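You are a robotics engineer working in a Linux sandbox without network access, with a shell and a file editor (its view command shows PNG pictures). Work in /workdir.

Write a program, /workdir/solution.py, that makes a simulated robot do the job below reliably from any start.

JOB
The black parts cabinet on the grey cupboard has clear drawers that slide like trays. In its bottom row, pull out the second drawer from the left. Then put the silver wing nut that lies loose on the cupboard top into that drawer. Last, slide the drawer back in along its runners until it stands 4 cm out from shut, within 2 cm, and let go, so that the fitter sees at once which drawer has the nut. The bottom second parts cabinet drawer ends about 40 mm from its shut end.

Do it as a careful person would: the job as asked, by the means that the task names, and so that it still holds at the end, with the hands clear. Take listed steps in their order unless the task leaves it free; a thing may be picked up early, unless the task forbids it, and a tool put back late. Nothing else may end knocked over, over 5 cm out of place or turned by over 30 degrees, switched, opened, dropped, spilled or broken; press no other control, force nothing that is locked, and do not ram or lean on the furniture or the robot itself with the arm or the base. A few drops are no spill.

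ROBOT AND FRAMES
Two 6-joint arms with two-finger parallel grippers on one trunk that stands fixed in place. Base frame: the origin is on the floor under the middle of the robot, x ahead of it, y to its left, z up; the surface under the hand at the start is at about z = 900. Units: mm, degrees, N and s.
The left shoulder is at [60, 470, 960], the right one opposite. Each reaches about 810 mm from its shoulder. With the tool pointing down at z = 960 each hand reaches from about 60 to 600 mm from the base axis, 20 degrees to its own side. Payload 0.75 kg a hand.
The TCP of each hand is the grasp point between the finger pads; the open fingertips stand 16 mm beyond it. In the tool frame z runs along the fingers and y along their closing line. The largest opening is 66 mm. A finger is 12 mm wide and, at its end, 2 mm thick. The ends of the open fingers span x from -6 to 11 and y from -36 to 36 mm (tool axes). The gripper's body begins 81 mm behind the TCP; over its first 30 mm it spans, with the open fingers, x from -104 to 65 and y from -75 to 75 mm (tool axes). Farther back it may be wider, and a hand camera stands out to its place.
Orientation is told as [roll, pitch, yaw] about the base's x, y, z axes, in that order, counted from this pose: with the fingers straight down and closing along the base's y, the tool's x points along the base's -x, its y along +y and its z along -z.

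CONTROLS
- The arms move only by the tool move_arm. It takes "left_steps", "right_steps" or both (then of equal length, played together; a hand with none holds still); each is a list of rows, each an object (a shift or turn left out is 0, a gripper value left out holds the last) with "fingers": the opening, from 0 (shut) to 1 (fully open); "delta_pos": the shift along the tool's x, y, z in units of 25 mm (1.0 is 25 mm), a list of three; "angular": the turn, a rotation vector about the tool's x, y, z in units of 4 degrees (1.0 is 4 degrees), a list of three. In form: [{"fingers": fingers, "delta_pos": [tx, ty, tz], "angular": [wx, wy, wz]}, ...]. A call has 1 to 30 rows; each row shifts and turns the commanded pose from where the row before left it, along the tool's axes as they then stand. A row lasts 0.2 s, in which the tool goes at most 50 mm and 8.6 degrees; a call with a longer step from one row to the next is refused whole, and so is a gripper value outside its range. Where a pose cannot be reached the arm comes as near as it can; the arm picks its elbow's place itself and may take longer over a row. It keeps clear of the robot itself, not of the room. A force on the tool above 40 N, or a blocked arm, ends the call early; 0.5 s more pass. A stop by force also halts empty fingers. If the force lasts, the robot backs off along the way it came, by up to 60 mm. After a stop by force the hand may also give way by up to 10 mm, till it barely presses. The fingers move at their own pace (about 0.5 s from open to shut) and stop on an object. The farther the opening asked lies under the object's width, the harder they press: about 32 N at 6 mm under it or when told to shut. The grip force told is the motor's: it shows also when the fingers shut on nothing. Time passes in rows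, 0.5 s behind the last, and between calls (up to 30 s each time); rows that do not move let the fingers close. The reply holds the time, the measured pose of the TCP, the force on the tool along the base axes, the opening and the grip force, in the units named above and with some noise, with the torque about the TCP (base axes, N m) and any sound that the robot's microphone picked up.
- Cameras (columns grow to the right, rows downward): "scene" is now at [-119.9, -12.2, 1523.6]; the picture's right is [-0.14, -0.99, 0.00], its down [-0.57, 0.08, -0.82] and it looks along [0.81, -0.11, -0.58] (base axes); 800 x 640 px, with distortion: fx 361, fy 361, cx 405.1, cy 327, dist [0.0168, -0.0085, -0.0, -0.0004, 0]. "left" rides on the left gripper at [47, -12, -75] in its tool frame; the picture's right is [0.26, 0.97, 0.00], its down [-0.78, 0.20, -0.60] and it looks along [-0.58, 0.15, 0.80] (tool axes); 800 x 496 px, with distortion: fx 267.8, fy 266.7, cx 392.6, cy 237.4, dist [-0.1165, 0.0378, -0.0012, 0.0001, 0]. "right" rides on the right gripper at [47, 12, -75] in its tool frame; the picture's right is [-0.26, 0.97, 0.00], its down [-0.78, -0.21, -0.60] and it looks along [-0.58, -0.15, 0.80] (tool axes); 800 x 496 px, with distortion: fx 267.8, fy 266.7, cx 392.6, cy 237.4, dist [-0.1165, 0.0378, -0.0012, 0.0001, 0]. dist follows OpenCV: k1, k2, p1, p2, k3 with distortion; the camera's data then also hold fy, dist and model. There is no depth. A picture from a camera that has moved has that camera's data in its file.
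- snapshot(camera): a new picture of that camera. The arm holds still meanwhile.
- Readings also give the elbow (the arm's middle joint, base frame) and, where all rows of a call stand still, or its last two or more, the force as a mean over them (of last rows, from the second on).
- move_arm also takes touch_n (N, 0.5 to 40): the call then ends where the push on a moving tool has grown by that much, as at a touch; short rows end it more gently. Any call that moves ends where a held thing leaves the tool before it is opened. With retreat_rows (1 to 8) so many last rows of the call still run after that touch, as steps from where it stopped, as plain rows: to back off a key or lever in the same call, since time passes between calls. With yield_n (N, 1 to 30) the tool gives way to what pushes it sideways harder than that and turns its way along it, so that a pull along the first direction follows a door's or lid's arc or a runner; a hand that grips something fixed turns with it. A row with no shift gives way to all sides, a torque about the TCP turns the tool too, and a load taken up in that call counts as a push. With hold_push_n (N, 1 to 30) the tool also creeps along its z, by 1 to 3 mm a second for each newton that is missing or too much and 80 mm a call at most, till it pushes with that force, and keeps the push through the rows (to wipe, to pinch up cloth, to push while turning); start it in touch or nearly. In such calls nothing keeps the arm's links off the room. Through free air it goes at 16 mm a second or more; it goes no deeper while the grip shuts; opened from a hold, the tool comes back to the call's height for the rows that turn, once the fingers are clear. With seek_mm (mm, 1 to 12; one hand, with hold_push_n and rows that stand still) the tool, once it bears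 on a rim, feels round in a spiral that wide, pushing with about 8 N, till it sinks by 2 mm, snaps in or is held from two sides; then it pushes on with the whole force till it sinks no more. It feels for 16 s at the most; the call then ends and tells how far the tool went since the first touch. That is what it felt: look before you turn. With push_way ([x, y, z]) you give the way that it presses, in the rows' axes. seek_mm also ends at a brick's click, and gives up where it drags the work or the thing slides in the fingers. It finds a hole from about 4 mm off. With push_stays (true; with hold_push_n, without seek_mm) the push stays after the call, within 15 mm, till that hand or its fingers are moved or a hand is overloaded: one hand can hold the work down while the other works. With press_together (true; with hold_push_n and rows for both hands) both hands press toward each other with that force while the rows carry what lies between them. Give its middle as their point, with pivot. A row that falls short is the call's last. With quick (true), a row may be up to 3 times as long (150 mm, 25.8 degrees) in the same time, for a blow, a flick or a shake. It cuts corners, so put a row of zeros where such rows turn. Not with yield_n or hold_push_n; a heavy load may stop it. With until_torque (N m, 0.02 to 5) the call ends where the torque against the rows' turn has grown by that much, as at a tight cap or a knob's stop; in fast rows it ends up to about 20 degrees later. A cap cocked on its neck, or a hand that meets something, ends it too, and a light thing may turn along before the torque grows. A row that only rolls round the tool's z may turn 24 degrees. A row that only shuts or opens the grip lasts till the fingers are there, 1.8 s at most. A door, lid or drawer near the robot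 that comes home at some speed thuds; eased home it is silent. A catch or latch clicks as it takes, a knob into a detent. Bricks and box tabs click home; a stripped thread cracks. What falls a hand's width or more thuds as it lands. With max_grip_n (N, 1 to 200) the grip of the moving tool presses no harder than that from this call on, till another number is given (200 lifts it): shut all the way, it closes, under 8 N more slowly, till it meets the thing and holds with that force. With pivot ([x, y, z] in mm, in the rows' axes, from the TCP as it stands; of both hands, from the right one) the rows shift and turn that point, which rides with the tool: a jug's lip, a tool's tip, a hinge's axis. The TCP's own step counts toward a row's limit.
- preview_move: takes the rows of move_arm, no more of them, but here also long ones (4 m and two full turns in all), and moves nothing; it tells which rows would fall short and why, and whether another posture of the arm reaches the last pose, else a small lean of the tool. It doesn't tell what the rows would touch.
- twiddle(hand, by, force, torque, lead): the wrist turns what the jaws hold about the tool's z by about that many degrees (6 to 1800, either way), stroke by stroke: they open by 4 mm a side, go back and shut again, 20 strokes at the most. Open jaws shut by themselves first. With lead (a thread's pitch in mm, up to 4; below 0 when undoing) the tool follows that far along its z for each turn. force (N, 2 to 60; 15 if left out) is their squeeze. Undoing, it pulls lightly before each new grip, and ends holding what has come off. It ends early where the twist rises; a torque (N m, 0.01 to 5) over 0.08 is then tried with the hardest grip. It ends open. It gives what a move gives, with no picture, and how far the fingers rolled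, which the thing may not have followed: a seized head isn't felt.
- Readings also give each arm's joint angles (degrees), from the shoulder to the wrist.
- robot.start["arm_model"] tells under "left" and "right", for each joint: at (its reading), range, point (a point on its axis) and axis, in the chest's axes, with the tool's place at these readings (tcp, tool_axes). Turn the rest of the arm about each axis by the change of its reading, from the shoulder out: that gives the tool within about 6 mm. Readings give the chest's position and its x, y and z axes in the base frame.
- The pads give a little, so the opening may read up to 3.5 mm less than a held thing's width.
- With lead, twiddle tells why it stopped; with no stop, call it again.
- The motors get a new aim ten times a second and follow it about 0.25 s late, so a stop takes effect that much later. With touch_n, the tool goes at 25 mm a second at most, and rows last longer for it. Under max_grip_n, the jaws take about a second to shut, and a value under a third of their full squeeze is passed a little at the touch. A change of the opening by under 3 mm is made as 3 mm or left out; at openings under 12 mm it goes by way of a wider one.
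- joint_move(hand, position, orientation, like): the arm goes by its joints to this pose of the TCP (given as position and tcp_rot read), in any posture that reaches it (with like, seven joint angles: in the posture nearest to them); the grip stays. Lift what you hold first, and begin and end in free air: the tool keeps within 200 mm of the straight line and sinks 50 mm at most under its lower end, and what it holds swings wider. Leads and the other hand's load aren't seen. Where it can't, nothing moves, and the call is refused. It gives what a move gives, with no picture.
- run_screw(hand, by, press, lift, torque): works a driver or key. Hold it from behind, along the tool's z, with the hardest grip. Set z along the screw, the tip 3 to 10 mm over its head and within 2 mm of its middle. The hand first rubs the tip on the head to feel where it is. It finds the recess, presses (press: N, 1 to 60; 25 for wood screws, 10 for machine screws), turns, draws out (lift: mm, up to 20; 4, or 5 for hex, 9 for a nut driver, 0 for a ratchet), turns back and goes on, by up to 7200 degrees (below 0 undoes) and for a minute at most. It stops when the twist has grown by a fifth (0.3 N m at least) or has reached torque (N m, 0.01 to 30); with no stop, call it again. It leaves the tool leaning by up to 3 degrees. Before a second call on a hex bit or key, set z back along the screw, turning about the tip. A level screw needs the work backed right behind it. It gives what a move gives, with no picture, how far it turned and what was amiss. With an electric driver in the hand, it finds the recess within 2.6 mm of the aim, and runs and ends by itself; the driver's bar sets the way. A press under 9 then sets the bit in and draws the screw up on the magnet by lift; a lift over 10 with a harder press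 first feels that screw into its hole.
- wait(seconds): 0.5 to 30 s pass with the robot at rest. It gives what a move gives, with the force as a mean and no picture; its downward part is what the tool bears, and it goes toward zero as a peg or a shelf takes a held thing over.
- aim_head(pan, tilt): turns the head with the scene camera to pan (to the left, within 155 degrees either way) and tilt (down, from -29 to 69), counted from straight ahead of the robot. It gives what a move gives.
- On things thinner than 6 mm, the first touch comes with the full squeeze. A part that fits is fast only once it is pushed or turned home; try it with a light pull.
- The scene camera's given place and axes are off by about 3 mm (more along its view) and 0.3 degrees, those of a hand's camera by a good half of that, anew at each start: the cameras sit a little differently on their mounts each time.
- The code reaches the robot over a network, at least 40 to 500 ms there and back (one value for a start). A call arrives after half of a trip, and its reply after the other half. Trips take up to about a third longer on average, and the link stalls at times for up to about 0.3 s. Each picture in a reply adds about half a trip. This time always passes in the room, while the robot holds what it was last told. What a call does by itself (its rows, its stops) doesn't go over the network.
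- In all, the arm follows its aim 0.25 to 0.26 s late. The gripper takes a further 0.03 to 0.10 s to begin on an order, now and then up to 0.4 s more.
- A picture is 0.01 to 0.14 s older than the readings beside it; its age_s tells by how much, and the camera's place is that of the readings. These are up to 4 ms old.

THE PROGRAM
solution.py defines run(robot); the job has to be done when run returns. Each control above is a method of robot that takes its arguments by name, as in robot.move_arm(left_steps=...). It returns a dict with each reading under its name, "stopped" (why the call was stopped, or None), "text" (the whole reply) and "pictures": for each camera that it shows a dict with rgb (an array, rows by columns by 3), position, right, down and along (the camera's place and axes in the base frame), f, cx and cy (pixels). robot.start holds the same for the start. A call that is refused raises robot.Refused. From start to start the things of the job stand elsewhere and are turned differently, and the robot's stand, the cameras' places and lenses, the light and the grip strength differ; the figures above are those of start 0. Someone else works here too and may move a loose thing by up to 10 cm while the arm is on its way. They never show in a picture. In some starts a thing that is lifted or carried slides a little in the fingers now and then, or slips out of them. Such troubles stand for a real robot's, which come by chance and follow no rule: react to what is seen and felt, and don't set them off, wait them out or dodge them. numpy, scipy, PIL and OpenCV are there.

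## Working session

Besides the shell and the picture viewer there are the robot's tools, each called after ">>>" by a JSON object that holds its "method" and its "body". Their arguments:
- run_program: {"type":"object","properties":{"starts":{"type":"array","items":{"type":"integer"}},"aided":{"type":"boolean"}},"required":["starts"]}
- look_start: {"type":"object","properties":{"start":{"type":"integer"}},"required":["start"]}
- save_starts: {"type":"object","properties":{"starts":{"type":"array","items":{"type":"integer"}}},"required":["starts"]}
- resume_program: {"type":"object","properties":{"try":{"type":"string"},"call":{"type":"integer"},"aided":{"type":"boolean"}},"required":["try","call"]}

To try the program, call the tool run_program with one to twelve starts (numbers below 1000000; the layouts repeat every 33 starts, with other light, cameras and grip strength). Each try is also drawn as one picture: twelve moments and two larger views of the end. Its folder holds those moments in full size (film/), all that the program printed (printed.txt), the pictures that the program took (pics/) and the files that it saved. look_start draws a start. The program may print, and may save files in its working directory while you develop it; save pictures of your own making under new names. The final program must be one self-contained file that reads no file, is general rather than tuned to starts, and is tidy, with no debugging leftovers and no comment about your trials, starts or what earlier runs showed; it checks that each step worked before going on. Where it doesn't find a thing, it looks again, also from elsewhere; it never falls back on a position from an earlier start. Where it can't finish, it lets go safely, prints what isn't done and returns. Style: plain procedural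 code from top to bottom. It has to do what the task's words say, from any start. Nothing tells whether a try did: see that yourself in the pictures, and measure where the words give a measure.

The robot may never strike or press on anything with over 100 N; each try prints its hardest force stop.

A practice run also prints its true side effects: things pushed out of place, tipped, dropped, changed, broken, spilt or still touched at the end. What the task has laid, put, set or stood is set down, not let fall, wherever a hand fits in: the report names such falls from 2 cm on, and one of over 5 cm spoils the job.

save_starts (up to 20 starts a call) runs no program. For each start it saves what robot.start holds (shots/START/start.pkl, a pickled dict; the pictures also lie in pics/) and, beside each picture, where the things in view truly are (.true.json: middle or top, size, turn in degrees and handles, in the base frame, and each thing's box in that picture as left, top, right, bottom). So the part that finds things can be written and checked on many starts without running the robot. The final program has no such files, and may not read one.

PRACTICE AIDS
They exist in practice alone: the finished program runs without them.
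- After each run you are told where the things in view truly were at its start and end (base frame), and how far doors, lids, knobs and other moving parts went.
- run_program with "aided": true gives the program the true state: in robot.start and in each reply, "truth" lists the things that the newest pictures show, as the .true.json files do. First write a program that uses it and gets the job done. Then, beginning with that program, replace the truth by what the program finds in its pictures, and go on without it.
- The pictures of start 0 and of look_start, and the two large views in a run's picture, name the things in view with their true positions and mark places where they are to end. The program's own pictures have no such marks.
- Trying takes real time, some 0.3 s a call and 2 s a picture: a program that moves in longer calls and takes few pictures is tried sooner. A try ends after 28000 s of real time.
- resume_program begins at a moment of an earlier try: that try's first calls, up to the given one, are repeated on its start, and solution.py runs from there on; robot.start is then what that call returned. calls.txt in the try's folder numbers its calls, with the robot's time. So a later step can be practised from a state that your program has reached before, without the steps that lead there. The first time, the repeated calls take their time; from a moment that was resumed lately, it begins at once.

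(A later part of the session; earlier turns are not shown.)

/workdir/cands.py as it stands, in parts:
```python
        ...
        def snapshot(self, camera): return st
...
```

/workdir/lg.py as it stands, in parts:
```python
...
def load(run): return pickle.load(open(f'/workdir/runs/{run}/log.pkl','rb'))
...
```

>>> {"method": "resume_program", "body": {"try": "016_start222", "call": 56, "aided": true}}

```text
start 222: the program ran to its end; ended at 104 s after 5 calls; force stops 0; side effects: wing nut is still touched; picture: runs/017_start222/film.png
truly, at the start (base frame, mm): bottom second parts cabinet drawer middle [638.0, 18.0, 929.0], slid to 0.0 (shut 0.0, open 125.0); wing nut middle [419.0, -40.0, 910.0], turned 107.0 degrees; bottom second parts cabinet drawer inside top [640.0, 18.0, 912.0], turned -90.0 degrees; washer middle [614.0, -176.0, 1132.0], turned -70.0 degrees; washer middle [615.0, 112.0, 1132.0], turned -76.0 degrees; nut middle [615.0, 22.0, 1135.0], turned -74.0 degrees; top third parts cabinet drawer middle [638.0, -79.0, 1148.0], slid to 0.0 (shut 0.0, open 125.0); nut middle [615.0, 119.0, 1062.0], turned -57.0 degrees; second third parts cabinet drawer middle [638.0, -79.0, 1075.0], slid to 0.0 (shut 0.0, open 125.0); top right parts cabinet drawer middle [638.0, -176.0, 1148.0], slid to 0.0 (shut 0.0, open 125.0); top left parts cabinet drawer middle [638.0, 115.0, 1148.0], slid to 0.0 (shut 0.0, open 125.0); top second parts cabinet drawer middle [638.0, 18.0, 1148.0], slid to 0.0 (shut 0.0, open 125.0); second right parts cabinet drawer middle [638.0, -176.0, 1075.0], slid to 0.0 (shut 0.0, open 125.0); second left parts cabinet drawer middle [638.0, 115.0, 1075.0], slid to 0.0 (shut 0.0, open 125.0); second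 second parts cabinet drawer middle [638.0, 18.0, 1075.0], slid to 0.0 (shut 0.0, open 125.0); washer middle [659.0, -173.0, 1132.0], turned -60.0 degrees
truly, at the end (base frame, mm): bottom second parts cabinet drawer middle [513.0, 18.0, 929.0], slid to 124.8 (shut 0.0, open 125.0); wing nut middle [368.0, -76.0, 911.0], turned 110.0 degrees; bottom second parts cabinet drawer inside top [515.0, 18.0, 912.0], turned -90.0 degrees; bottom third parts cabinet drawer middle [638.0, -79.0, 929.0], slid to 0.0 (shut 0.0, open 125.0); third third parts cabinet drawer middle [638.0, -79.0, 1002.0], slid to 0.0 (shut 0.0, open 125.0); bottom right parts cabinet drawer middle [638.0, -176.0, 929.0], slid to 0.0 (shut 0.0, open 125.0); third second parts cabinet drawer middle [638.0, 18.0, 1002.0], slid to 0.0 (shut 0.0, open 125.0); third right parts cabinet drawer middle [638.0, -176.0, 1002.0], slid to 0.0 (shut 0.0, open 125.0); second third parts cabinet drawer middle [638.0, -79.0, 1075.0], slid to 0.0 (shut 0.0, open 125.0); measuring jug middle [495.0, -400.0, 972.0], turned -70.0 degrees; second second parts cabinet drawer middle [638.0, 18.0, 1075.0], slid to 0.0 (shut 0.0, open 125.0); bottom left parts cabinet drawer middle [638.0, 115.0, 929.0], slid to 0.0 (shut 0.0, open 125.0); second right parts cabinet drawer middle [638.0, -176.0, 1075.0], slid to 0.0 (shut 0.0, open 125.0); third left parts cabinet drawer middle [638.0, 115.0, 1002.0], slid to 0.0 (shut 0.0, open 125.0); nut middle [615.0, 22.0, 1135.0], turned -74.0 degrees; nut middle [615.0, 119.0, 1062.0], turned -57.0 degrees
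truly, parts that move: bottom second parts cabinet drawer slides from 0 (shut) to 125 (open) mm: 0 at the start, 0 to 124.8 on the way, 124.8 at the end; top third parts cabinet drawer slides from 0 (shut) to 125 (open) mm: 0 at the start, 0 to 0 on the way, 0 at the end; second third parts cabinet drawer slides from 0 (shut) to 125 (open) mm: 0 at the start, 0 to 0 on the way, 0 at the end; top right parts cabinet drawer slides from 0 (shut) to 125 (open) mm: 0 at the start, 0 to 0 on the way, 0 at the end; top left parts cabinet drawer slides from 0 (shut) to 125 (open) mm: 0 at the start, 0 to 0 on the way, 0 at the end; top second parts cabinet drawer slides from 0 (shut) to 125 (open) mm: 0 at the start, 0 to 0 on the way, 0 at the end; second right parts cabinet drawer slides from 0 (shut) to 125 (open) mm: 0 at the start, 0 to 0 on the way, 0 at the end; second left parts cabinet drawer slides from 0 (shut) to 125 (open) mm: 0 at the start, 0 to 0 on the way, 0 at the end
{'left_position': [365.3, -69.9, 918.1], 'left_tcp_rot': [1.5, -24.0, -69.6], 'left_ft_force': [-5.8, 10.7, -4.9], 'left_torque': [-0.45, -0.18, 0.05], 'left_finger_gap': 18.0, 'left_grasp_force': 0.1, 'left_elbow': [182.2, 260.2, 1146.0]} None
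[([368.0, -76.0, 910.0], 108.0, 0)]
time: 101.4
left_position: [365.2, -69.3, 919.1]
left_tcp_rot: [1.5, -23.8, -69.6]
left_ft_force: [-8.9, 14.0, 0.2]
left_mean force: [-8.38, 14.1, -0.63]
left_torque: [-0.33, -0.16, 0.04]
left_finger_gap: 11.4
left_grasp_force: 32.6
left_joint angles: [59.7, 41.3, 0.0, 57.3, 2.9, 57.8, -10.6]
left_elbow: [182.2, 260.2, 1146.0]
right_position: [259.3, -469.4, 1170.3]
right_tcp_rot: [0.1, 0.0, 0.0]
right_ft_force: [0.3, 0.6, 1.4]
right_mean force: [0.86, 0.22, 0.23]
right_torque: [0.01, 0.0, -0.03]
right_finger_gap: 66.0
right_grasp_force: 0.1
right_joint angles: [0.1, -26.0, 0.0, 93.7, 0.1, 112.4, 0.1]
right_elbow: [-18.1, -470.0, 1255.8]
left joints allow a turn about the tool's z of: [160.0, -180.0]
chest position: [-0.1, 0.0, 960.1]
chest axes: [[1.0, 0.0, 0.0], [0.0, 1.0, 0.0], [0.0, 0.0, 1.0]]
head pan, tilt: [-4.6, 47.5]
[([367.0, -76.0, 911.0], 109.0, 0)]
11.4 32.7
[([368.0, -76.0, 911.0], 110.0, 0)]
```

```bash
cd /workdir && cat > solution.py <<'EOF'
def run(robot):
    s = robot.start
    print({k: s[k] for k in s if k.startswith('left_') and 'joint' not in k}, s.get('stopped'))
    print(s['text'][-400:])
    for k in range(4):
        r = robot.snapshot(camera='left')
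        print(r['time'], [(a['centre'], a['yaw'], a['tilt']) for a in r.get('truth', []) if a['name'] == 'wing nut'])
        r = robot.wait(seconds=0.5)
        print(r['left_finger_gap'], r['left_grasp_force'], r['stopped'])
EOF
```

```text
(no output)
```

>>> {"method": "resume_program", "body": {"try": "016_start222", "call": 58, "aided": true}}

```text
start 222: the program crashed; ended at 103 s after 1 calls; force stops 0; side effects: wing nut is still touched; picture: runs/018_start222/film.png
truly, at the start (base frame, mm): bottom second parts cabinet drawer middle [638.0, 18.0, 929.0], slid to 0.0 (shut 0.0, open 125.0); wing nut middle [419.0, -40.0, 910.0], turned 107.0 degrees; bottom second parts cabinet drawer inside top [640.0, 18.0, 912.0], turned -90.0 degrees; washer middle [614.0, -176.0, 1132.0], turned -70.0 degrees; washer middle [615.0, 112.0, 1132.0], turned -76.0 degrees; nut middle [615.0, 22.0, 1135.0], turned -74.0 degrees; top third parts cabinet drawer middle [638.0, -79.0, 1148.0], slid to 0.0 (shut 0.0, open 125.0); nut middle [615.0, 119.0, 1062.0], turned -57.0 degrees; second third parts cabinet drawer middle [638.0, -79.0, 1075.0], slid to 0.0 (shut 0.0, open 125.0); top right parts cabinet drawer middle [638.0, -176.0, 1148.0], slid to 0.0 (shut 0.0, open 125.0); top left parts cabinet drawer middle [638.0, 115.0, 1148.0], slid to 0.0 (shut 0.0, open 125.0); top second parts cabinet drawer middle [638.0, 18.0, 1148.0], slid to 0.0 (shut 0.0, open 125.0); second right parts cabinet drawer middle [638.0, -176.0, 1075.0], slid to 0.0 (shut 0.0, open 125.0); second left parts cabinet drawer middle [638.0, 115.0, 1075.0], slid to 0.0 (shut 0.0, open 125.0); second second parts cabinet drawer middle [638.0, 18.0, 1075.0], slid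 to 0.0 (shut 0.0, open 125.0); washer middle [659.0, -173.0, 1132.0], turned -60.0 degrees
truly, at the end (base frame, mm): bottom second parts cabinet drawer middle [513.0, 18.0, 929.0], slid to 124.8 (shut 0.0, open 125.0); wing nut middle [368.0, -75.0, 948.0], turned 112.0 degrees; bottom second parts cabinet drawer inside top [515.0, 18.0, 912.0], turned -90.0 degrees; bottom third parts cabinet drawer middle [638.0, -79.0, 929.0], slid to 0.0 (shut 0.0, open 125.0); third third parts cabinet drawer middle [638.0, -79.0, 1002.0], slid to 0.0 (shut 0.0, open 125.0); third second parts cabinet drawer middle [638.0, 18.0, 1002.0], slid to 0.0 (shut 0.0, open 125.0); bottom right parts cabinet drawer middle [638.0, -176.0, 929.0], slid to 0.0 (shut 0.0, open 125.0); third right parts cabinet drawer middle [638.0, -176.0, 1002.0], slid to 0.0 (shut 0.0, open 125.0); second third parts cabinet drawer middle [638.0, -79.0, 1075.0], slid to 0.0 (shut 0.0, open 125.0); second second parts cabinet drawer middle [638.0, 18.0, 1075.0], slid to 0.0 (shut 0.0, open 125.0); second right parts cabinet drawer middle [638.0, -176.0, 1075.0], slid to 0.0 (shut 0.0, open 125.0); measuring jug middle [495.0, -400.0, 972.0], turned -70.0 degrees; nut middle [615.0, 22.0, 1135.0], turned -74.0 degrees; washer middle [614.0, -176.0, 1132.0], turned -70.0 degrees; nut middle [615.0, 119.0, 1062.0], turned -57.0 degrees; bottom left parts cabinet drawer middle [638.0, 115.0, 929.0], slid to 0.0 (shut 0.0, open 125.0)
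truly, parts that move: bottom second parts cabinet drawer slides from 0 (shut) to 125 (open) mm: 0 at the start, 0 to 124.8 on the way, 124.8 at the end; top third parts cabinet drawer slides from 0 (shut) to 125 (open) mm: 0 at the start, 0 to 0 on the way, 0 at the end; second third parts cabinet drawer slides from 0 (shut) to 125 (open) mm: 0 at the start, 0 to 0 on the way, 0 at the end; top right parts cabinet drawer slides from 0 (shut) to 125 (open) mm: 0 at the start, 0 to 0 on the way, 0 at the end; top left parts cabinet drawer slides from 0 (shut) to 125 (open) mm: 0 at the start, 0 to 0 on the way, 0 at the end; top second parts cabinet drawer slides from 0 (shut) to 125 (open) mm: 0 at the start, 0 to 0 on the way, 0 at the end; second right parts cabinet drawer slides from 0 (shut) to 125 (open) mm: 0 at the start, 0 to 0 on the way, 0 at the end; second left parts cabinet drawer slides from 0 (shut) to 125 (open) mm: 0 at the start, 0 to 0 on the way, 0 at the end
{'left_position': [365.6, -69.7, 956.2], 'left_tcp_rot': [1.6, -23.5, -69.4], 'left_ft_force': [-1.1, 2.5, -9.4], 'left_torque': [-0.38, -0.21, 0.02], 'left_finger_gap': 11.4, 'left_grasp_force': 33.3, 'left_elbow': [181.2, 262.2, 1149.0]} None
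ght_ft_force: [0.8, -0.1, -0.1]
right_torque: [0.0, -0.01, 0.01]
right_finger_gap: 66.0
right_grasp_force: 0.0
right_joint angles: [0.1, -26.0, 0.0, 93.7, 0.1, 112.4, 0.1]
right_elbow: [-18.1, -470.0, 1255.8]
left joints allow a turn about the tool's z of: [160.0, -180.0]
chest position: [-0.1, 0.0, 960.1]
chest axes: [[1.0, 0.0, 0.0], [0.0, 1.0, 0.0], [0.0, 0.0, 1.0]]
head pan, tilt: [-4.6, 47.5]
Traceback (most recent call last):
  File "solution.py", line 7, in run
    print(r['time'], [(a['centre'], a['yaw'], a['tilt']) for a in r.get('truth', []) if a['name'] == 'wing nut'])
          ~^^^^^^^^
KeyError: 'time'
```

```bash
cd /workdir && cat > solution.py <<'EOF'
def run(robot):
    s = robot.start
    print({k: s[k] for k in s if k in ('time', 'left_position', 'left_finger_gap', 'left_grasp_force')}, s.get('stopped'), s['text'][:60])
    print([l for l in s['text'].split('\n') if not l.startswith(('left', 'right', 'chest', 'head', 'time'))])
    r = robot.snapshot(camera='left')
    print([(a['centre'], a['yaw'], a['tilt']) for a in r.get('truth', []) if a['name'] == 'wing nut'])
EOF
```

```text
(no output)
```

>>> {"method": "resume_program", "body": {"try": "016_start222", "call": 59, "aided": true}}

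```text
start 222: the program ran to its end; ended at 110 s after 1 calls; force stops 0; side effects: wing nut is still touched; picture: runs/019_start222/film.png
truly, at the start (base frame, mm): bottom second parts cabinet drawer middle [638.0, 18.0, 929.0], slid to 0.0 (shut 0.0, open 125.0); wing nut middle [419.0, -40.0, 910.0], turned 107.0 degrees; bottom second parts cabinet drawer inside top [640.0, 18.0, 912.0], turned -90.0 degrees; washer middle [614.0, -176.0, 1132.0], turned -70.0 degrees; washer middle [615.0, 112.0, 1132.0], turned -76.0 degrees; nut middle [615.0, 22.0, 1135.0], turned -74.0 degrees; top third parts cabinet drawer middle [638.0, -79.0, 1148.0], slid to 0.0 (shut 0.0, open 125.0); nut middle [615.0, 119.0, 1062.0], turned -57.0 degrees; second third parts cabinet drawer middle [638.0, -79.0, 1075.0], slid to 0.0 (shut 0.0, open 125.0); top right parts cabinet drawer middle [638.0, -176.0, 1148.0], slid to 0.0 (shut 0.0, open 125.0); top left parts cabinet drawer middle [638.0, 115.0, 1148.0], slid to 0.0 (shut 0.0, open 125.0); top second parts cabinet drawer middle [638.0, 18.0, 1148.0], slid to 0.0 (shut 0.0, open 125.0); second right parts cabinet drawer middle [638.0, -176.0, 1075.0], slid to 0.0 (shut 0.0, open 125.0); second left parts cabinet drawer middle [638.0, 115.0, 1075.0], slid to 0.0 (shut 0.0, open 125.0); second second parts cabinet drawer middle [638.0, 18.0, 1075.0], slid to 0.0 (shut 0.0, open 125.0); washer middle [659.0, -173.0, 1132.0], turned -60.0 degrees
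truly, at the end (base frame, mm): bottom second parts cabinet drawer middle [513.0, 18.0, 929.0], slid to 124.8 (shut 0.0, open 125.0); wing nut middle [255.0, 473.0, 1154.0], turned -178.0 degrees; bottom second parts cabinet drawer inside top [515.0, 18.0, 912.0], turned -90.0 degrees; safety goggles middle [468.0, 480.0, 997.0], turned -100.0 degrees; measuring jug middle [495.0, -400.0, 972.0], turned -70.0 degrees; top tool cabinet drawer middle [419.0, 650.0, 872.0], slid to 0.0 (shut 0.0, open 375.0)
truly, parts that move: bottom second parts cabinet drawer slides from 0 (shut) to 125 (open) mm: 0 at the start, 0 to 124.8 on the way, 124.8 at the end; top third parts cabinet drawer slides from 0 (shut) to 125 (open) mm: 0 at the start, 0 to 0 on the way, 0 at the end; second third parts cabinet drawer slides from 0 (shut) to 125 (open) mm: 0 at the start, 0 to 0 on the way, 0 at the end; top right parts cabinet drawer slides from 0 (shut) to 125 (open) mm: 0 at the start, 0 to 0 on the way, 0 at the end; top left parts cabinet drawer slides from 0 (shut) to 125 (open) mm: 0 at the start, 0 to 0 on the way, 0 at the end; top second parts cabinet drawer slides from 0 (shut) to 125 (open) mm: 0 at the start, 0 to 0 on the way, 0 at the end; second right parts cabinet drawer slides from 0 (shut) to 125 (open) mm: 0 at the start, 0 to 0 on the way, 0 at the end; second left parts cabinet drawer slides from 0 (shut) to 125 (open) mm: 0 at the start, 0 to 0 on the way, 0 at the end
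{'time': 109.6, 'left_position': [254.6, 473.6, 1165.0], 'left_finger_gap': 11.4, 'left_grasp_force': 33.3} None time: 109.6
left_position: [254.6, 473.6, 1165.0]
left_tcp_r
[]
[([255.0, 473.0, 1154.0], -178.0, 26)]
```

```bash
cd /workdir && sed -n '124,175p' runs/016_start205/calls.txt | paste -sd' ' | sed 's/ s move_arm/m/g;s/ s snapshot/S/g;s/ s aim_head/H/g' | fold -w 220; ls runs/016_start205/pics | grep png | tail -n +50 | paste -sd' ' | sed 's/.png//g' | fold -w 220; rm -f pics/z.png; python3 - <<'EOF'
import cv2, numpy as np
T=[]
for n in ['080_scene','083_left','087_scene','102_right','130_scene','135_left','142_left','161_scene','190_right']:
    a=cv2.imread(f'runs/016_start205/pics/{n}.png')
    if 'scene' in n: a=a[230:420,250:556]
    a=cv2.resize(a,(440,273),interpolation=cv2.INTER_AREA); cv2.putText(a,n,(4,16),0,.5,(0,255,255),1); T.append(a)
cv2.imwrite('pics/z.png',np.vstack([np.hstack(T[i:i+3]) for i in (0,3,6)]))
EOF
```

```text
124 232.5m 125 234.2m 126 235.2m 127 236.3m 128 237.4m 129 238.4m 130 240.1m 131 242.2m 132 249.1m 133 250.4H 134 250.8S 135 254.3m 136 257.1m 137 258.7H 138 259.0S 139 263.1m 140 270.2m 141 271.2m 142 271.6S 143 276.1m 
144 276.5S 145 279.6m 146 280.0S 147 287.0m 148 292.9m 149 293.2S 150 297.1m 151 297.5S 152 304.9m 153 309.4m 154 309.8S 155 313.8m 156 314.1S 157 324.3m 158 329.5m 159 329.8S 160 334.9m 161 336.5H 162 336.9S 163 340.2m 
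164 343.0m 165 344.5H 166 344.9S 167 349.1m 168 356.1m 169 356.5S 170 360.1m 171 360.5S 172 363.6m 173 363.9S 174 371.2m 175 377.0m
233_left 235_left 239_right 241_right 244_left 247_left 250_right 253_scene 257_scene 261_left 263_left 265_left 269_right 271_right 274_left 276_left 280_right 283_scene 287_scene 291_left 293_left 295_left 299_right 30
1_right 304_left 306_left 310_right 313_scene 317_scene 321_left 323_left 325_left 328_right 331_right 334_left 336_left 339_right 343_scene 347_scene 351_left 353_left 355_left 358_right 360_right 364_left 366_left 369_
right 372_scene 376_scene 380_left 382_left 384_left 387_right 389_right 393_left 395_left 398_right 401_scene 405_scene 409_left 411_left 413_left 416_right 418_right 422_left 424_left 427_right 430_scene 434_scene 438_
left 440_left 442_left 445_right 447_right 450_left 452_left 456_right 459_scene 463_scene 467_left 469_left 471_left 474_right 476_right 479_left 481_left 485_right
```

View /workdir/pics/z.png

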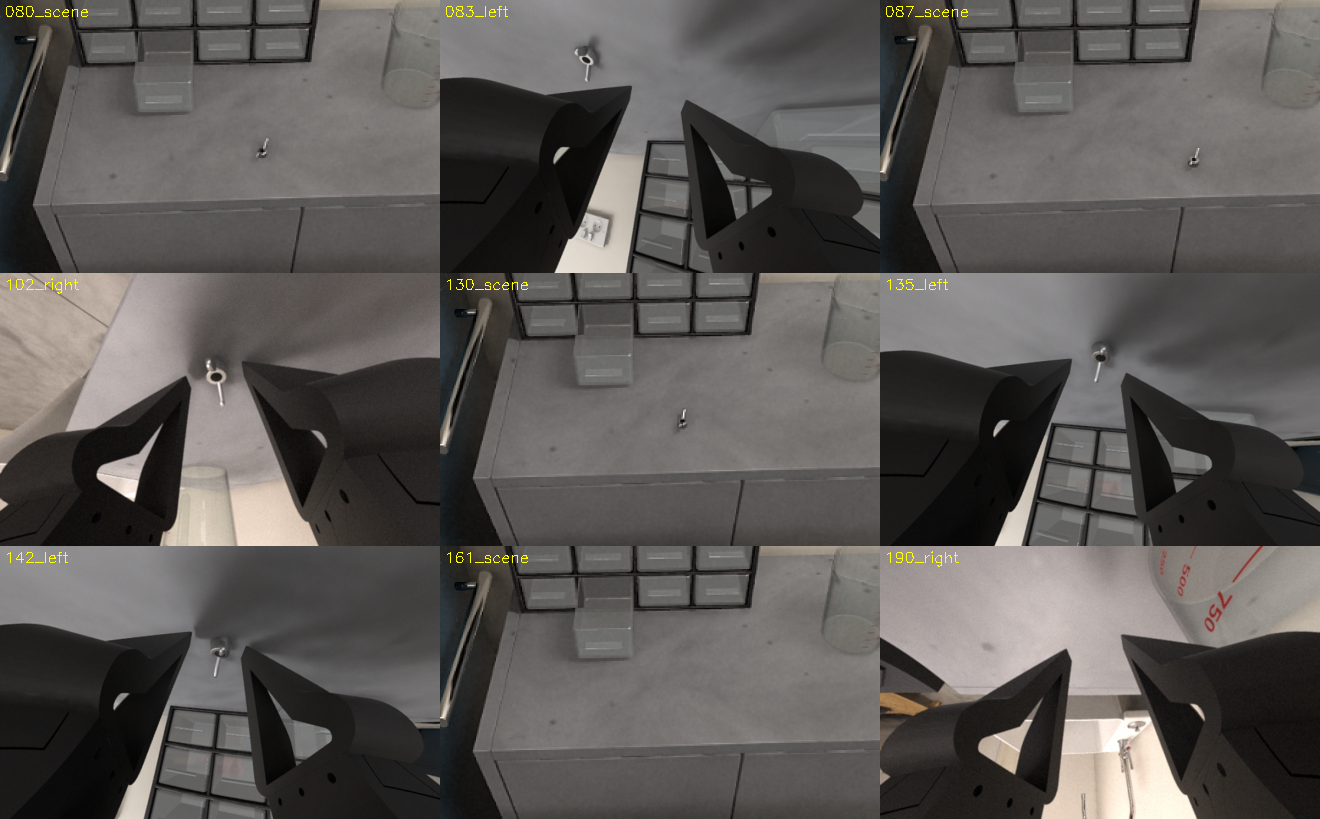

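```bash
cd /workdir && cat > solution.py <<'EOF'
def run(robot):
    s = robot.start
    print({k: s[k] for k in s if k in ('time', 'left_position', 'left_finger_gap', 'left_grasp_force')}, s.get('stopped'))
    print([l for l in s['text'].split('\n') if not l.startswith(('left', 'right', 'chest', 'head', 'time'))])
    for k in range(12):
        r = robot.move_arm(left_steps=[{}])
        print(r['time'], r['left_finger_gap'], r['left_grasp_force'], r['stopped'], end=' | ')
EOF
diff <(sed -n '/^def holds_nut/,/^def let_go/p' runs/014_start111/solution.py) <(sed -n '/^def holds_nut/,/^def let_go/p' runs/016_start205/solution.py)
```

```text
56,57c56,58
<         near = nut["place"][:2]
<         nut = spot_nut(hide_furniture(job, look(job, arm)), near - 40, near + 40, 0.5)
---
>         near = nut["place"]
>         nut = spot_nut(hide_furniture(job, look(job, arm)), near[:2] - 40, near[:2] + 40, 0.5)
>         job["empty"] = [] if nut else job["empty"] + [near]
```

>>> {"method": "resume_program", "body": {"try": "016_start205", "call": 131}}

```text
start 205: the program ran to its end; ended at 255 s after 12 calls; force stops 0; side effects: wing nut is still touched; picture: runs/020_start205/film.png
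truly, at the start (base frame, mm): bottom second parts cabinet drawer middle [688.0, 68.0, 929.0], slid to 0.0 (shut 0.0, open 125.0); wing nut middle [509.0, -87.0, 910.0], turned -168.0 degrees; bottom second parts cabinet drawer inside top [690.0, 68.0, 912.0], turned -90.0 degrees; safety goggles middle [518.0, 530.0, 997.0], turned -100.0 degrees; top tool cabinet drawer middle [469.0, 700.0, 872.0], slid to 0.0 (shut 0.0, open 375.0); torch middle [518.0, 850.0, 982.0], turned -70.0 degrees; measuring jug middle [544.0, -350.0, 972.0], turned -70.0 degrees; washer middle [664.0, -126.0, 1132.0], turned -70.0 degrees; top right parts cabinet drawer middle [688.0, -126.0, 1148.0], slid to 0.0 (shut 0.0, open 125.0); second right parts cabinet drawer middle [688.0, -126.0, 1075.0], slid to 0.0 (shut 0.0, open 125.0); top third parts cabinet drawer middle [688.0, -29.0, 1148.0], slid to 0.0 (shut 0.0, open 125.0); second tool cabinet drawer middle [469.0, 700.0, 779.0], slid to 0.0 (shut 0.0, open 375.0); second third parts cabinet drawer middle [688.0, -29.0, 1075.0], slid to 0.0 (shut 0.0, open 125.0); washer middle [709.0, -123.0, 1132.0], turned -60.0 degrees; nut middle [665.0, 72.0, 1135.0], turned -74.0 degrees
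truly, at the end (base frame, mm): bottom second parts cabinet drawer middle [563.0, 68.0, 929.0], slid to 124.8 (shut 0.0, open 125.0); wing nut middle [407.0, -48.0, 943.0], turned 159.0 degrees; third third parts cabinet drawer middle [688.0, -29.0, 1002.0], slid to 0.0 (shut 0.0, open 125.0); bottom third parts cabinet drawer middle [688.0, -29.0, 929.0], slid to 0.0 (shut 0.0, open 125.0); third right parts cabinet drawer middle [688.0, -126.0, 1002.0], slid to 0.0 (shut 0.0, open 125.0); bottom right parts cabinet drawer middle [688.0, -126.0, 929.0], slid to 0.0 (shut 0.0, open 125.0); second third parts cabinet drawer middle [688.0, -29.0, 1075.0], slid to 0.0 (shut 0.0, open 125.0); third second parts cabinet drawer middle [688.0, 68.0, 1002.0], slid to 0.0 (shut 0.0, open 125.0); second right parts cabinet drawer middle [688.0, -126.0, 1075.0], slid to 0.0 (shut 0.0, open 125.0); washer middle [664.0, -126.0, 1132.0], turned -70.0 degrees; second second parts cabinet drawer middle [688.0, 68.0, 1075.0], slid to 0.0 (shut 0.0, open 125.0); measuring jug middle [544.0, -350.0, 972.0], turned -70.0 degrees; nut middle [665.0, 72.0, 1135.0], turned -74.0 degrees; top third parts cabinet drawer middle [688.0, -29.0, 1148.0], slid to 0.0 (shut 0.0, open 125.0); top right parts cabinet drawer middle [688.0, -126.0, 1148.0], slid to 0.0 (shut 0.0, open 125.0); nut middle [665.0, 169.0, 1062.0], turned -57.0 degrees
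truly, parts that move: bottom second parts cabinet drawer slides from 0 (shut) to 125 (open) mm: 0 at the start, 0 to 124.8 on the way, 124.8 at the end; top tool cabinet drawer slides from 0 (shut) to 375 (open) mm: 0 at the start, 0 to 0 on the way, 0 at the end; top right parts cabinet drawer slides from 0 (shut) to 125 (open) mm: 0 at the start, 0 to 0 on the way, 0 at the end; second right parts cabinet drawer slides from 0 (shut) to 125 (open) mm: 0 at the start, 0 to 0 on the way, 0 at the end; top third parts cabinet drawer slides from 0 (shut) to 125 (open) mm: 0 at the start, 0 to 0 on the way, 0 at the end; second tool cabinet drawer slides from 0 (shut) to 375 (open) mm: 0 at the start, 0 to 0 on the way, 0 at the end; second third parts cabinet drawer slides from 0 (shut) to 125 (open) mm: 0 at the start, 0 to 0 on the way, 0 at the end; second second parts cabinet drawer slides from 0 (shut) to 125 (open) mm: 0 at the start, 0 to 0 on the way, 0 at the end
{'time': 242.2, 'left_position': [396.8, -34.1, 957.9], 'left_finger_gap': 3.1, 'left_grasp_force': 0.5} None
[]
243.3 1.9 33.2 None | 244.3 1.9 32.9 None | 245.4 1.9 33.0 None | 246.5 1.9 33.3 None | 247.5 1.9 32.8 None | 248.6 1.9 32.4 None | 249.6 1.9 33.3 None | 250.7 1.9 32.9 None | 251.9 1.9 33.2 None | 253.0 1.9 33.6 None | 254.1 1.9 33.4 None | 255.2 1.9 33.2 None |
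```

```bash
cd /workdir && python3 - <<'EOF'
import pickle,glob,re
for r in sorted(glob.glob('runs/01[0-5]*/fol.pkl')):
    F=pickle.load(open(r,'rb')); out=[]; last=None
    for f in F:
        g=f['gap']
        if g<16:
            if last is None or abs(g-last)>0.35 or not f['ran']: out.append(f"{f['n']}:{g}"+('' if f['ran'] else '!'))
            last=g
        else:
            if last is not None: out.append('/')
            last=None
    print(r[5:-8],' '.join(out),end=' || ')
EOF
```

```text
010_start1 66:11.8 / 95:11.8 / || 010_start17 42:11.6 43:0.0! / 63:7.8 / || 010_start20 39:12.4 / || 010_start24 24:11.5 / 68:11.5 / || 010_start3 35:11.6 / || 010_start5 22:11.5 / 64:11.5 / || 011_start16 121:1.9 / || 011_start21 43:11.5 / || 011_start27 52:11.5 / || 011_start28 30:11.5 / 77:11.7 / || 011_start32 22:11.5 / 64:11.5 / || 011_start7 47:11.8 / 90:11.8 / || 012_start35 48:11.5 / 82:11.5 / || 012_start43 47:11.7 / || 012_start49 47:11.7 / 80:11.7 / || 012_start52 45:11.7 / 77:11.7 / || 012_start60 33:11.8 / 84:11.5 / || 012_start63 41:11.8 / || 013_start10 47:11.8 / || 013_start11 59:1.9 / || 013_start2 86:11.6 / || 013_start4 51:11.6 / || 013_start6 29:13.1 / 93:11.8 / || 013_start8 65:11.5 / 131:11.5 / || 015_start113 61:11.7 / 95:11.7 / || 015_start119 59:11.5 / || 015_start128 62:1.8 / 107:11.4 / || 015_start130 51:11.5 / 83:11.5 / || 015_start53 45:11.7 / || 015_start86 56:11.5 / || 
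```

```bash
cd /workdir && ls && cat build.sh && wc -l src/*.py && cat src/70_job.py
```

```text
__pycache__
a1.py
a10.py
a2.py
a3.py
a3b.py
a4.py
a5.py
a6.py
a7.py
a8.py
a9.py
brief.sh
build.sh
cands.pkl
cands.py
cands_old.pkl
core.py
dev.py
fa.py
fb.py
final_v2.py
fits.pkl
force.py
grid.py
hv.py
kin.py
lg.py
mkforce.py
mont.py
nutviews.pkl
pics
rp.py
runs
shots
solution.py
src
start0
t1.py
t2.py
t3.py
t4.py
t5.py
t6.py
t7.py
t8.py
tab.py
tail1.py
tail2.py
tailf.py
vis.py
xlib.py
#!/bin/bash
# build.sh [tail]: joins the parts into solution.py (and core.py for offline tests)
cd /workdir; cat src/[0-9]*.py > core.py; cat core.py $1 > solution.py; python3 -m py_compile solution.py
   54 src/10_head.py
  316 src/20_arm.py
  167 src/30_see.py
   77 src/40_nut.py
  101 src/50_drawer.py
   92 src/60_plan.py
  251 src/70_job.py
 1058 total
# ---------------------------------------------------------------- looking for the nut

def search_with_head(job):
    """The nut as the head sees it past the parked arms, but not where a hand has looked in vain; or None."""
    for aside in (0, 160):
        for arm in job["arms"]:
            park(job, arm, aside)
        aim_head(job, np.array([-150.0, -80.0 - aside, 0.0]))
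        view = hide_furniture(job, take_view(job, "scene"))
        for arm in job["arms"]:
            tip, axes = tip_pose(job, arm)
            hide(view, tip + box_points((-40, -60, -100), (40, 60, 15), 100) @ axes.T)
        for place in job["empty"]:
            hide(view, box_points(place - (12, 12, 0), place + (12, 12, 0), 100))
        nut = spot_nut(view, TOP_LOW, TOP_HIGH, 0.68)
        if nut:
            return nut
    return None


def views_from(job, tips):
    """Views down from the hands, one from each of these places that a hand gets to."""
    for tip in tips:
        arm, plan = best_plan(job, lambda arm: plan_look(job, arm, tip))
        if plan:
            work_with(job, arm)
            travel(job, arm, plan["pose"][:3], pose_axes(plan["pose"]), FULL_GAP)
            yield look(job, arm)


def search_with_hands(job):
    """The nut on the cupboard top as a hand sees it from above, or None."""
    tips = [(x, y, CLUTTER_HEIGHT + 25) for y in (-80, 100, -260) for x in (-200, -320)]
    for view in views_from(job, tips):
        nut = spot_nut(hide_furniture(job, view), TOP_LOW, TOP_HIGH, 0.68)
        if nut:
            return nut
    return None


def shows_nut_in_drawer(job, view):
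    inside = HALF_WIDTH - 8
    return bool(spot_nut(view, (FRONT_X - job["out"] + 8, -inside), (0, inside), 0.6, FLOOR_Z))


def search_drawer(job):
    """Whether the nut is seen in the open drawer."""
    tips = [(x, y, RIM_Z + 40) for x, y in ((-70, 0), (-125, 0), (-100, 30))]
    return any(shows_nut_in_drawer(job, view) for view in views_from(job, tips))


# ---------------------------------------------------------------- handling the nut

def holds_nut(job, arm):
    return 0.9 < finger_gap(job, arm) < 44 and job["reply"][arm["name"] + "_grasp_force"] > 3


def lowest_fingertip(job, arm):
    tip, axes = tip_pose(job, arm)
    return (tip + hand_points(finger_gap(job, arm))[0] @ axes.T)[:, 2].min()


def sink_to_touch(job, arm):
    """Lets the shoulder sink in short steps till the top stops the fingertips, and takes the pressure off."""
    q = read_joints(job, arm)
    step = np.array([0, 1.0, 0, 0, 0, 0])
    step *= 2.5 / (true_pose(job, arm, q)[0][2] - true_pose(job, arm, q + step)[0][2])
    pressed, enough = 0.0, 6.5 - 2.5 * arm["lead"][1]
    while pressed < enough and lowest_fingertip(job, arm) > -15:
        before = lowest_fingertip(job, arm)
        if not follow(job, arm, [read_joints(job, arm) + step]):
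            return
        sunk = before - lowest_fingertip(job, arm)
        pressed, enough = (max(2.5 - sunk, 0), 4) if sunk > 1.2 else (pressed + 2.5 - sunk, enough)
    ease_off(job, arm, -pressed * UP)


def lower_to_touch(job, arm, tip, axes):
    settle(job, arm, tip + 11 * UP, axes, within=2, step=6)
    sink_to_touch(job, arm)


def grip_place(nut, axes, height):
    """Where the fingertips go, so that the hub lies under the middle of the leaning fingers."""
    return np.append(nut["place"][:2] + 6 * axes[:2, 2], height)


def suits(grip, nut):
    """Whether a planned grip still does for the nut as it is seen now."""
    near = length(grip["pose"][:2] - nut["place"][:2]) < 22
    return near and (grip["gap"] == WIDE_GAP or askew(grip["pose"][5], nut["yaw"]) < 46)


def close_in(job, arm, nut):
    """Brings the open fingers to just above the nut, looking on the way; gives the grip's plan, or None."""
    grip = None
    for attempt in range(6):
        if not grip or not suits(grip, nut):
            grip = plan_pick(job, arm, nut, job["out"])
            if not grip:
                return None
            axes = pose_axes(grip["pose"])
            travel(job, arm, grip["pose"][:3] + 60 * UP, axes, grip["gap"])
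        elif length(tip_pose(job, arm)[0] - grip_place(nut, axes, 28)) < 3 + 2 * attempt:
            grip["pose"][:3] = grip_place(nut, axes, 2)
            return grip
        else:
            settle(job, arm, grip_place(nut, axes, 28), axes, within=2)
        near = nut["place"]
        nut = spot_nut(hide_furniture(job, look(job, arm)), near[:2] - 40, near[:2] + 40, 0.5)
        job["empty"] = [] if nut else job["empty"] + [near]
        if not nut:
            return None
    return None


def pick_nut(job, arm, nut):
    """Takes the nut off the top; gives the grip, with the wings' turn from the hand, or None."""
    grip = close_in(job, arm, nut)
    if not grip:
        return None
    axes = pose_axes(grip["pose"])
    lower_to_touch(job, arm, grip["pose"][:3], axes)
    view = look(job, arm)
    tip, top = tip_pose(job, arm)[0], lowest_fingertip(job, arm)
    nut = spot_nut(view, tip[:2] - 20, tip[:2] + 20, 0.62, top)
    if nut and length(grip_place(nut, axes, tip[2]) - tip) > 4:
        lower_to_touch(job, arm, grip_place(nut, axes, tip[2] - 4), axes)
    set_fingers(job, arm, RELEASE_GAP - 2)
    sink_to_touch(job, arm)
    set_fingers(job, arm, 0)
    if not holds_nut(job, arm):
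        let_go(job, arm, grip["gap"])
        return None
    arm["grip"] = dict(grip, wings=0 if finger_gap(job, arm) < RELEASE_GAP - 3 else 90)
    shift_hand(job, arm, 40 * UP)
    return arm["grip"] if holds_nut(job, arm) else None


def let_go(job, arm, gap, rise=50):
    set_fingers(job, arm, gap)
    shift_hand(job, arm, rise * UP, 6)


def set_nut_down(job, arm, pose):
    """Stands the held nut on the cupboard top."""
    tip, axes = pose[:3], pose_axes(pose)
    travel(job, arm, tip + 40 * UP, axes)
    if holds_nut(job, arm):
        look(job, arm)
        lower_to_touch(job, arm, tip, axes)
        let_go(job, arm, arm["grip"]["gap"])


def lay_nut_in(job, arm, pose):
    """Lowers the held nut to the drawer's floor and lets go; tells whether it was held that far."""
    tip, axes = pose[:3], pose_axes(pose)
    travel(job, arm, np.append(tip[:2] - (12, 0), RIM_Z + 32), axes)
    for rise in (62, 30, 0):
        if holds_nut(job, arm):
            look(job, arm)
            settle(job, arm, tip + rise * UP, axes, within=2.5, step=7)
    laid = holds_nut(job, arm)
    if laid:
        set_fingers(job, arm, RELEASE_GAP)
    move_straight(job, arm, tip + 80 * UP, axes, step=6)
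    set_fingers(job, arm, FULL_GAP)
    return laid


# ---------------------------------------------------------------- the job

def hindrance(job, nut):
    """How much harder the nut is to take with the drawer pulled out than with it shut."""
    plans = [best_plan(job, lambda arm: plan_pick(job, arm, nut, out))[1] for out in (PULLED_OUT, 0)]
    with_open, with_shut = (plan["cost"] if plan else RULED_OUT for plan in plans)
    return with_open - with_shut


def in_the_way(job, nut):
    """Whether the drawer, pulled out, would run into the nut or leave too little room to take it."""
    x, y, _ = nut["place"]
    return x > -PULLED_OUT - 40 and abs(y) < HALF_WIDTH + 35 or hindrance(job, nut) > 5


def put_nut_in_drawer(job):
    """Opens the drawer and lays the nut in it, first moving the nut where it is in the way or out of reach."""
    taker, _ = best_plan(job, lambda arm: plan_into_drawer(job, arm, PULLED_OUT))
    if not taker:
        raise GiveUp("neither arm reaches into the drawer")
    laid = False
    for _ in range(16):
        nut = search_with_head(job)
        if not nut and is_pulled_out(job) and search_drawer(job):
            return
        nut = nut or search_with_hands(job)
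        if not nut and laid:
            print("The wing nut was let go on the drawer's floor and lies nowhere else, but it isn't seen there.")
            return
        if not nut and not job["empty"]:
            raise GiveUp("the wing nut was not found")
        if not nut:
            job["empty"] = []
            continue
        if not is_pulled_out(job) and not in_the_way(job, nut):
            slide_drawer(job, PULLED_OUT)
            continue
        if is_pulled_out(job) and hindrance(job, nut) > 14:
            slide_drawer(job, 6)
            continue
        arm, _ = best_plan(job, lambda arm: plan_pick(job, arm, nut, job["out"]), taker)
        if not arm:
            raise GiveUp("neither arm reaches the wing nut")
        work_with(job, arm)
        grip = pick_nut(job, arm, nut)
        if not grip:
            continue
        lay = is_pulled_out(job) and arm is taker and grip["wings"] == 0 and plan_into_drawer(job, arm, job["out"])
        if lay:
            laid = lay_nut_in(job, arm, lay["pose"])
            if shows_nut_in_drawer(job, look(job, arm)):
                return
        else:
            set_nut_down(job, arm, (plan_aside(job, arm, grip, taker) or grip)["pose"])
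    raise GiveUp("the wing nut could not be brought into the drawer")


def withdraw(job, arm):
    """Puts back what a hand still holds and takes the hand away."""
    if "grip" in arm and holds_nut(job, arm):
        set_nut_down(job, arm, arm["grip"]["pose"])
    set_fingers(job, arm, FULL_GAP)
    park(job, arm)


def run(robot):
    job = {"robot": robot, "reply": robot.start, "origin": np.zeros(3), "axes": np.eye(3), "out": 0.0, "empty": [],
           "head": np.array(robot.start["pictures"]["scene"]["position"]),
           "arms": [make_arm(robot.start, name) for name in ("left", "right")]}
    to_do = ["laying the wing nut in the drawer", f"leaving the drawer {LEFT_OUT:.0f} mm out"]
    try:
        find_cabinet(job)
        put_nut_in_drawer(job)
        to_do.pop(0)
        slide_drawer(job, LEFT_OUT)
        print(f"Done: the wing nut is in the drawer, which stands {job['out']:.0f} mm out.")
    except (GiveUp, robot.Refused) as trouble:
        print(f"Not done: {' and '.join(to_do)} ({trouble}).")
    for arm in job["arms"]:
        with contextlib.suppress(GiveUp, robot.Refused):
            withdraw(job, arm)
```

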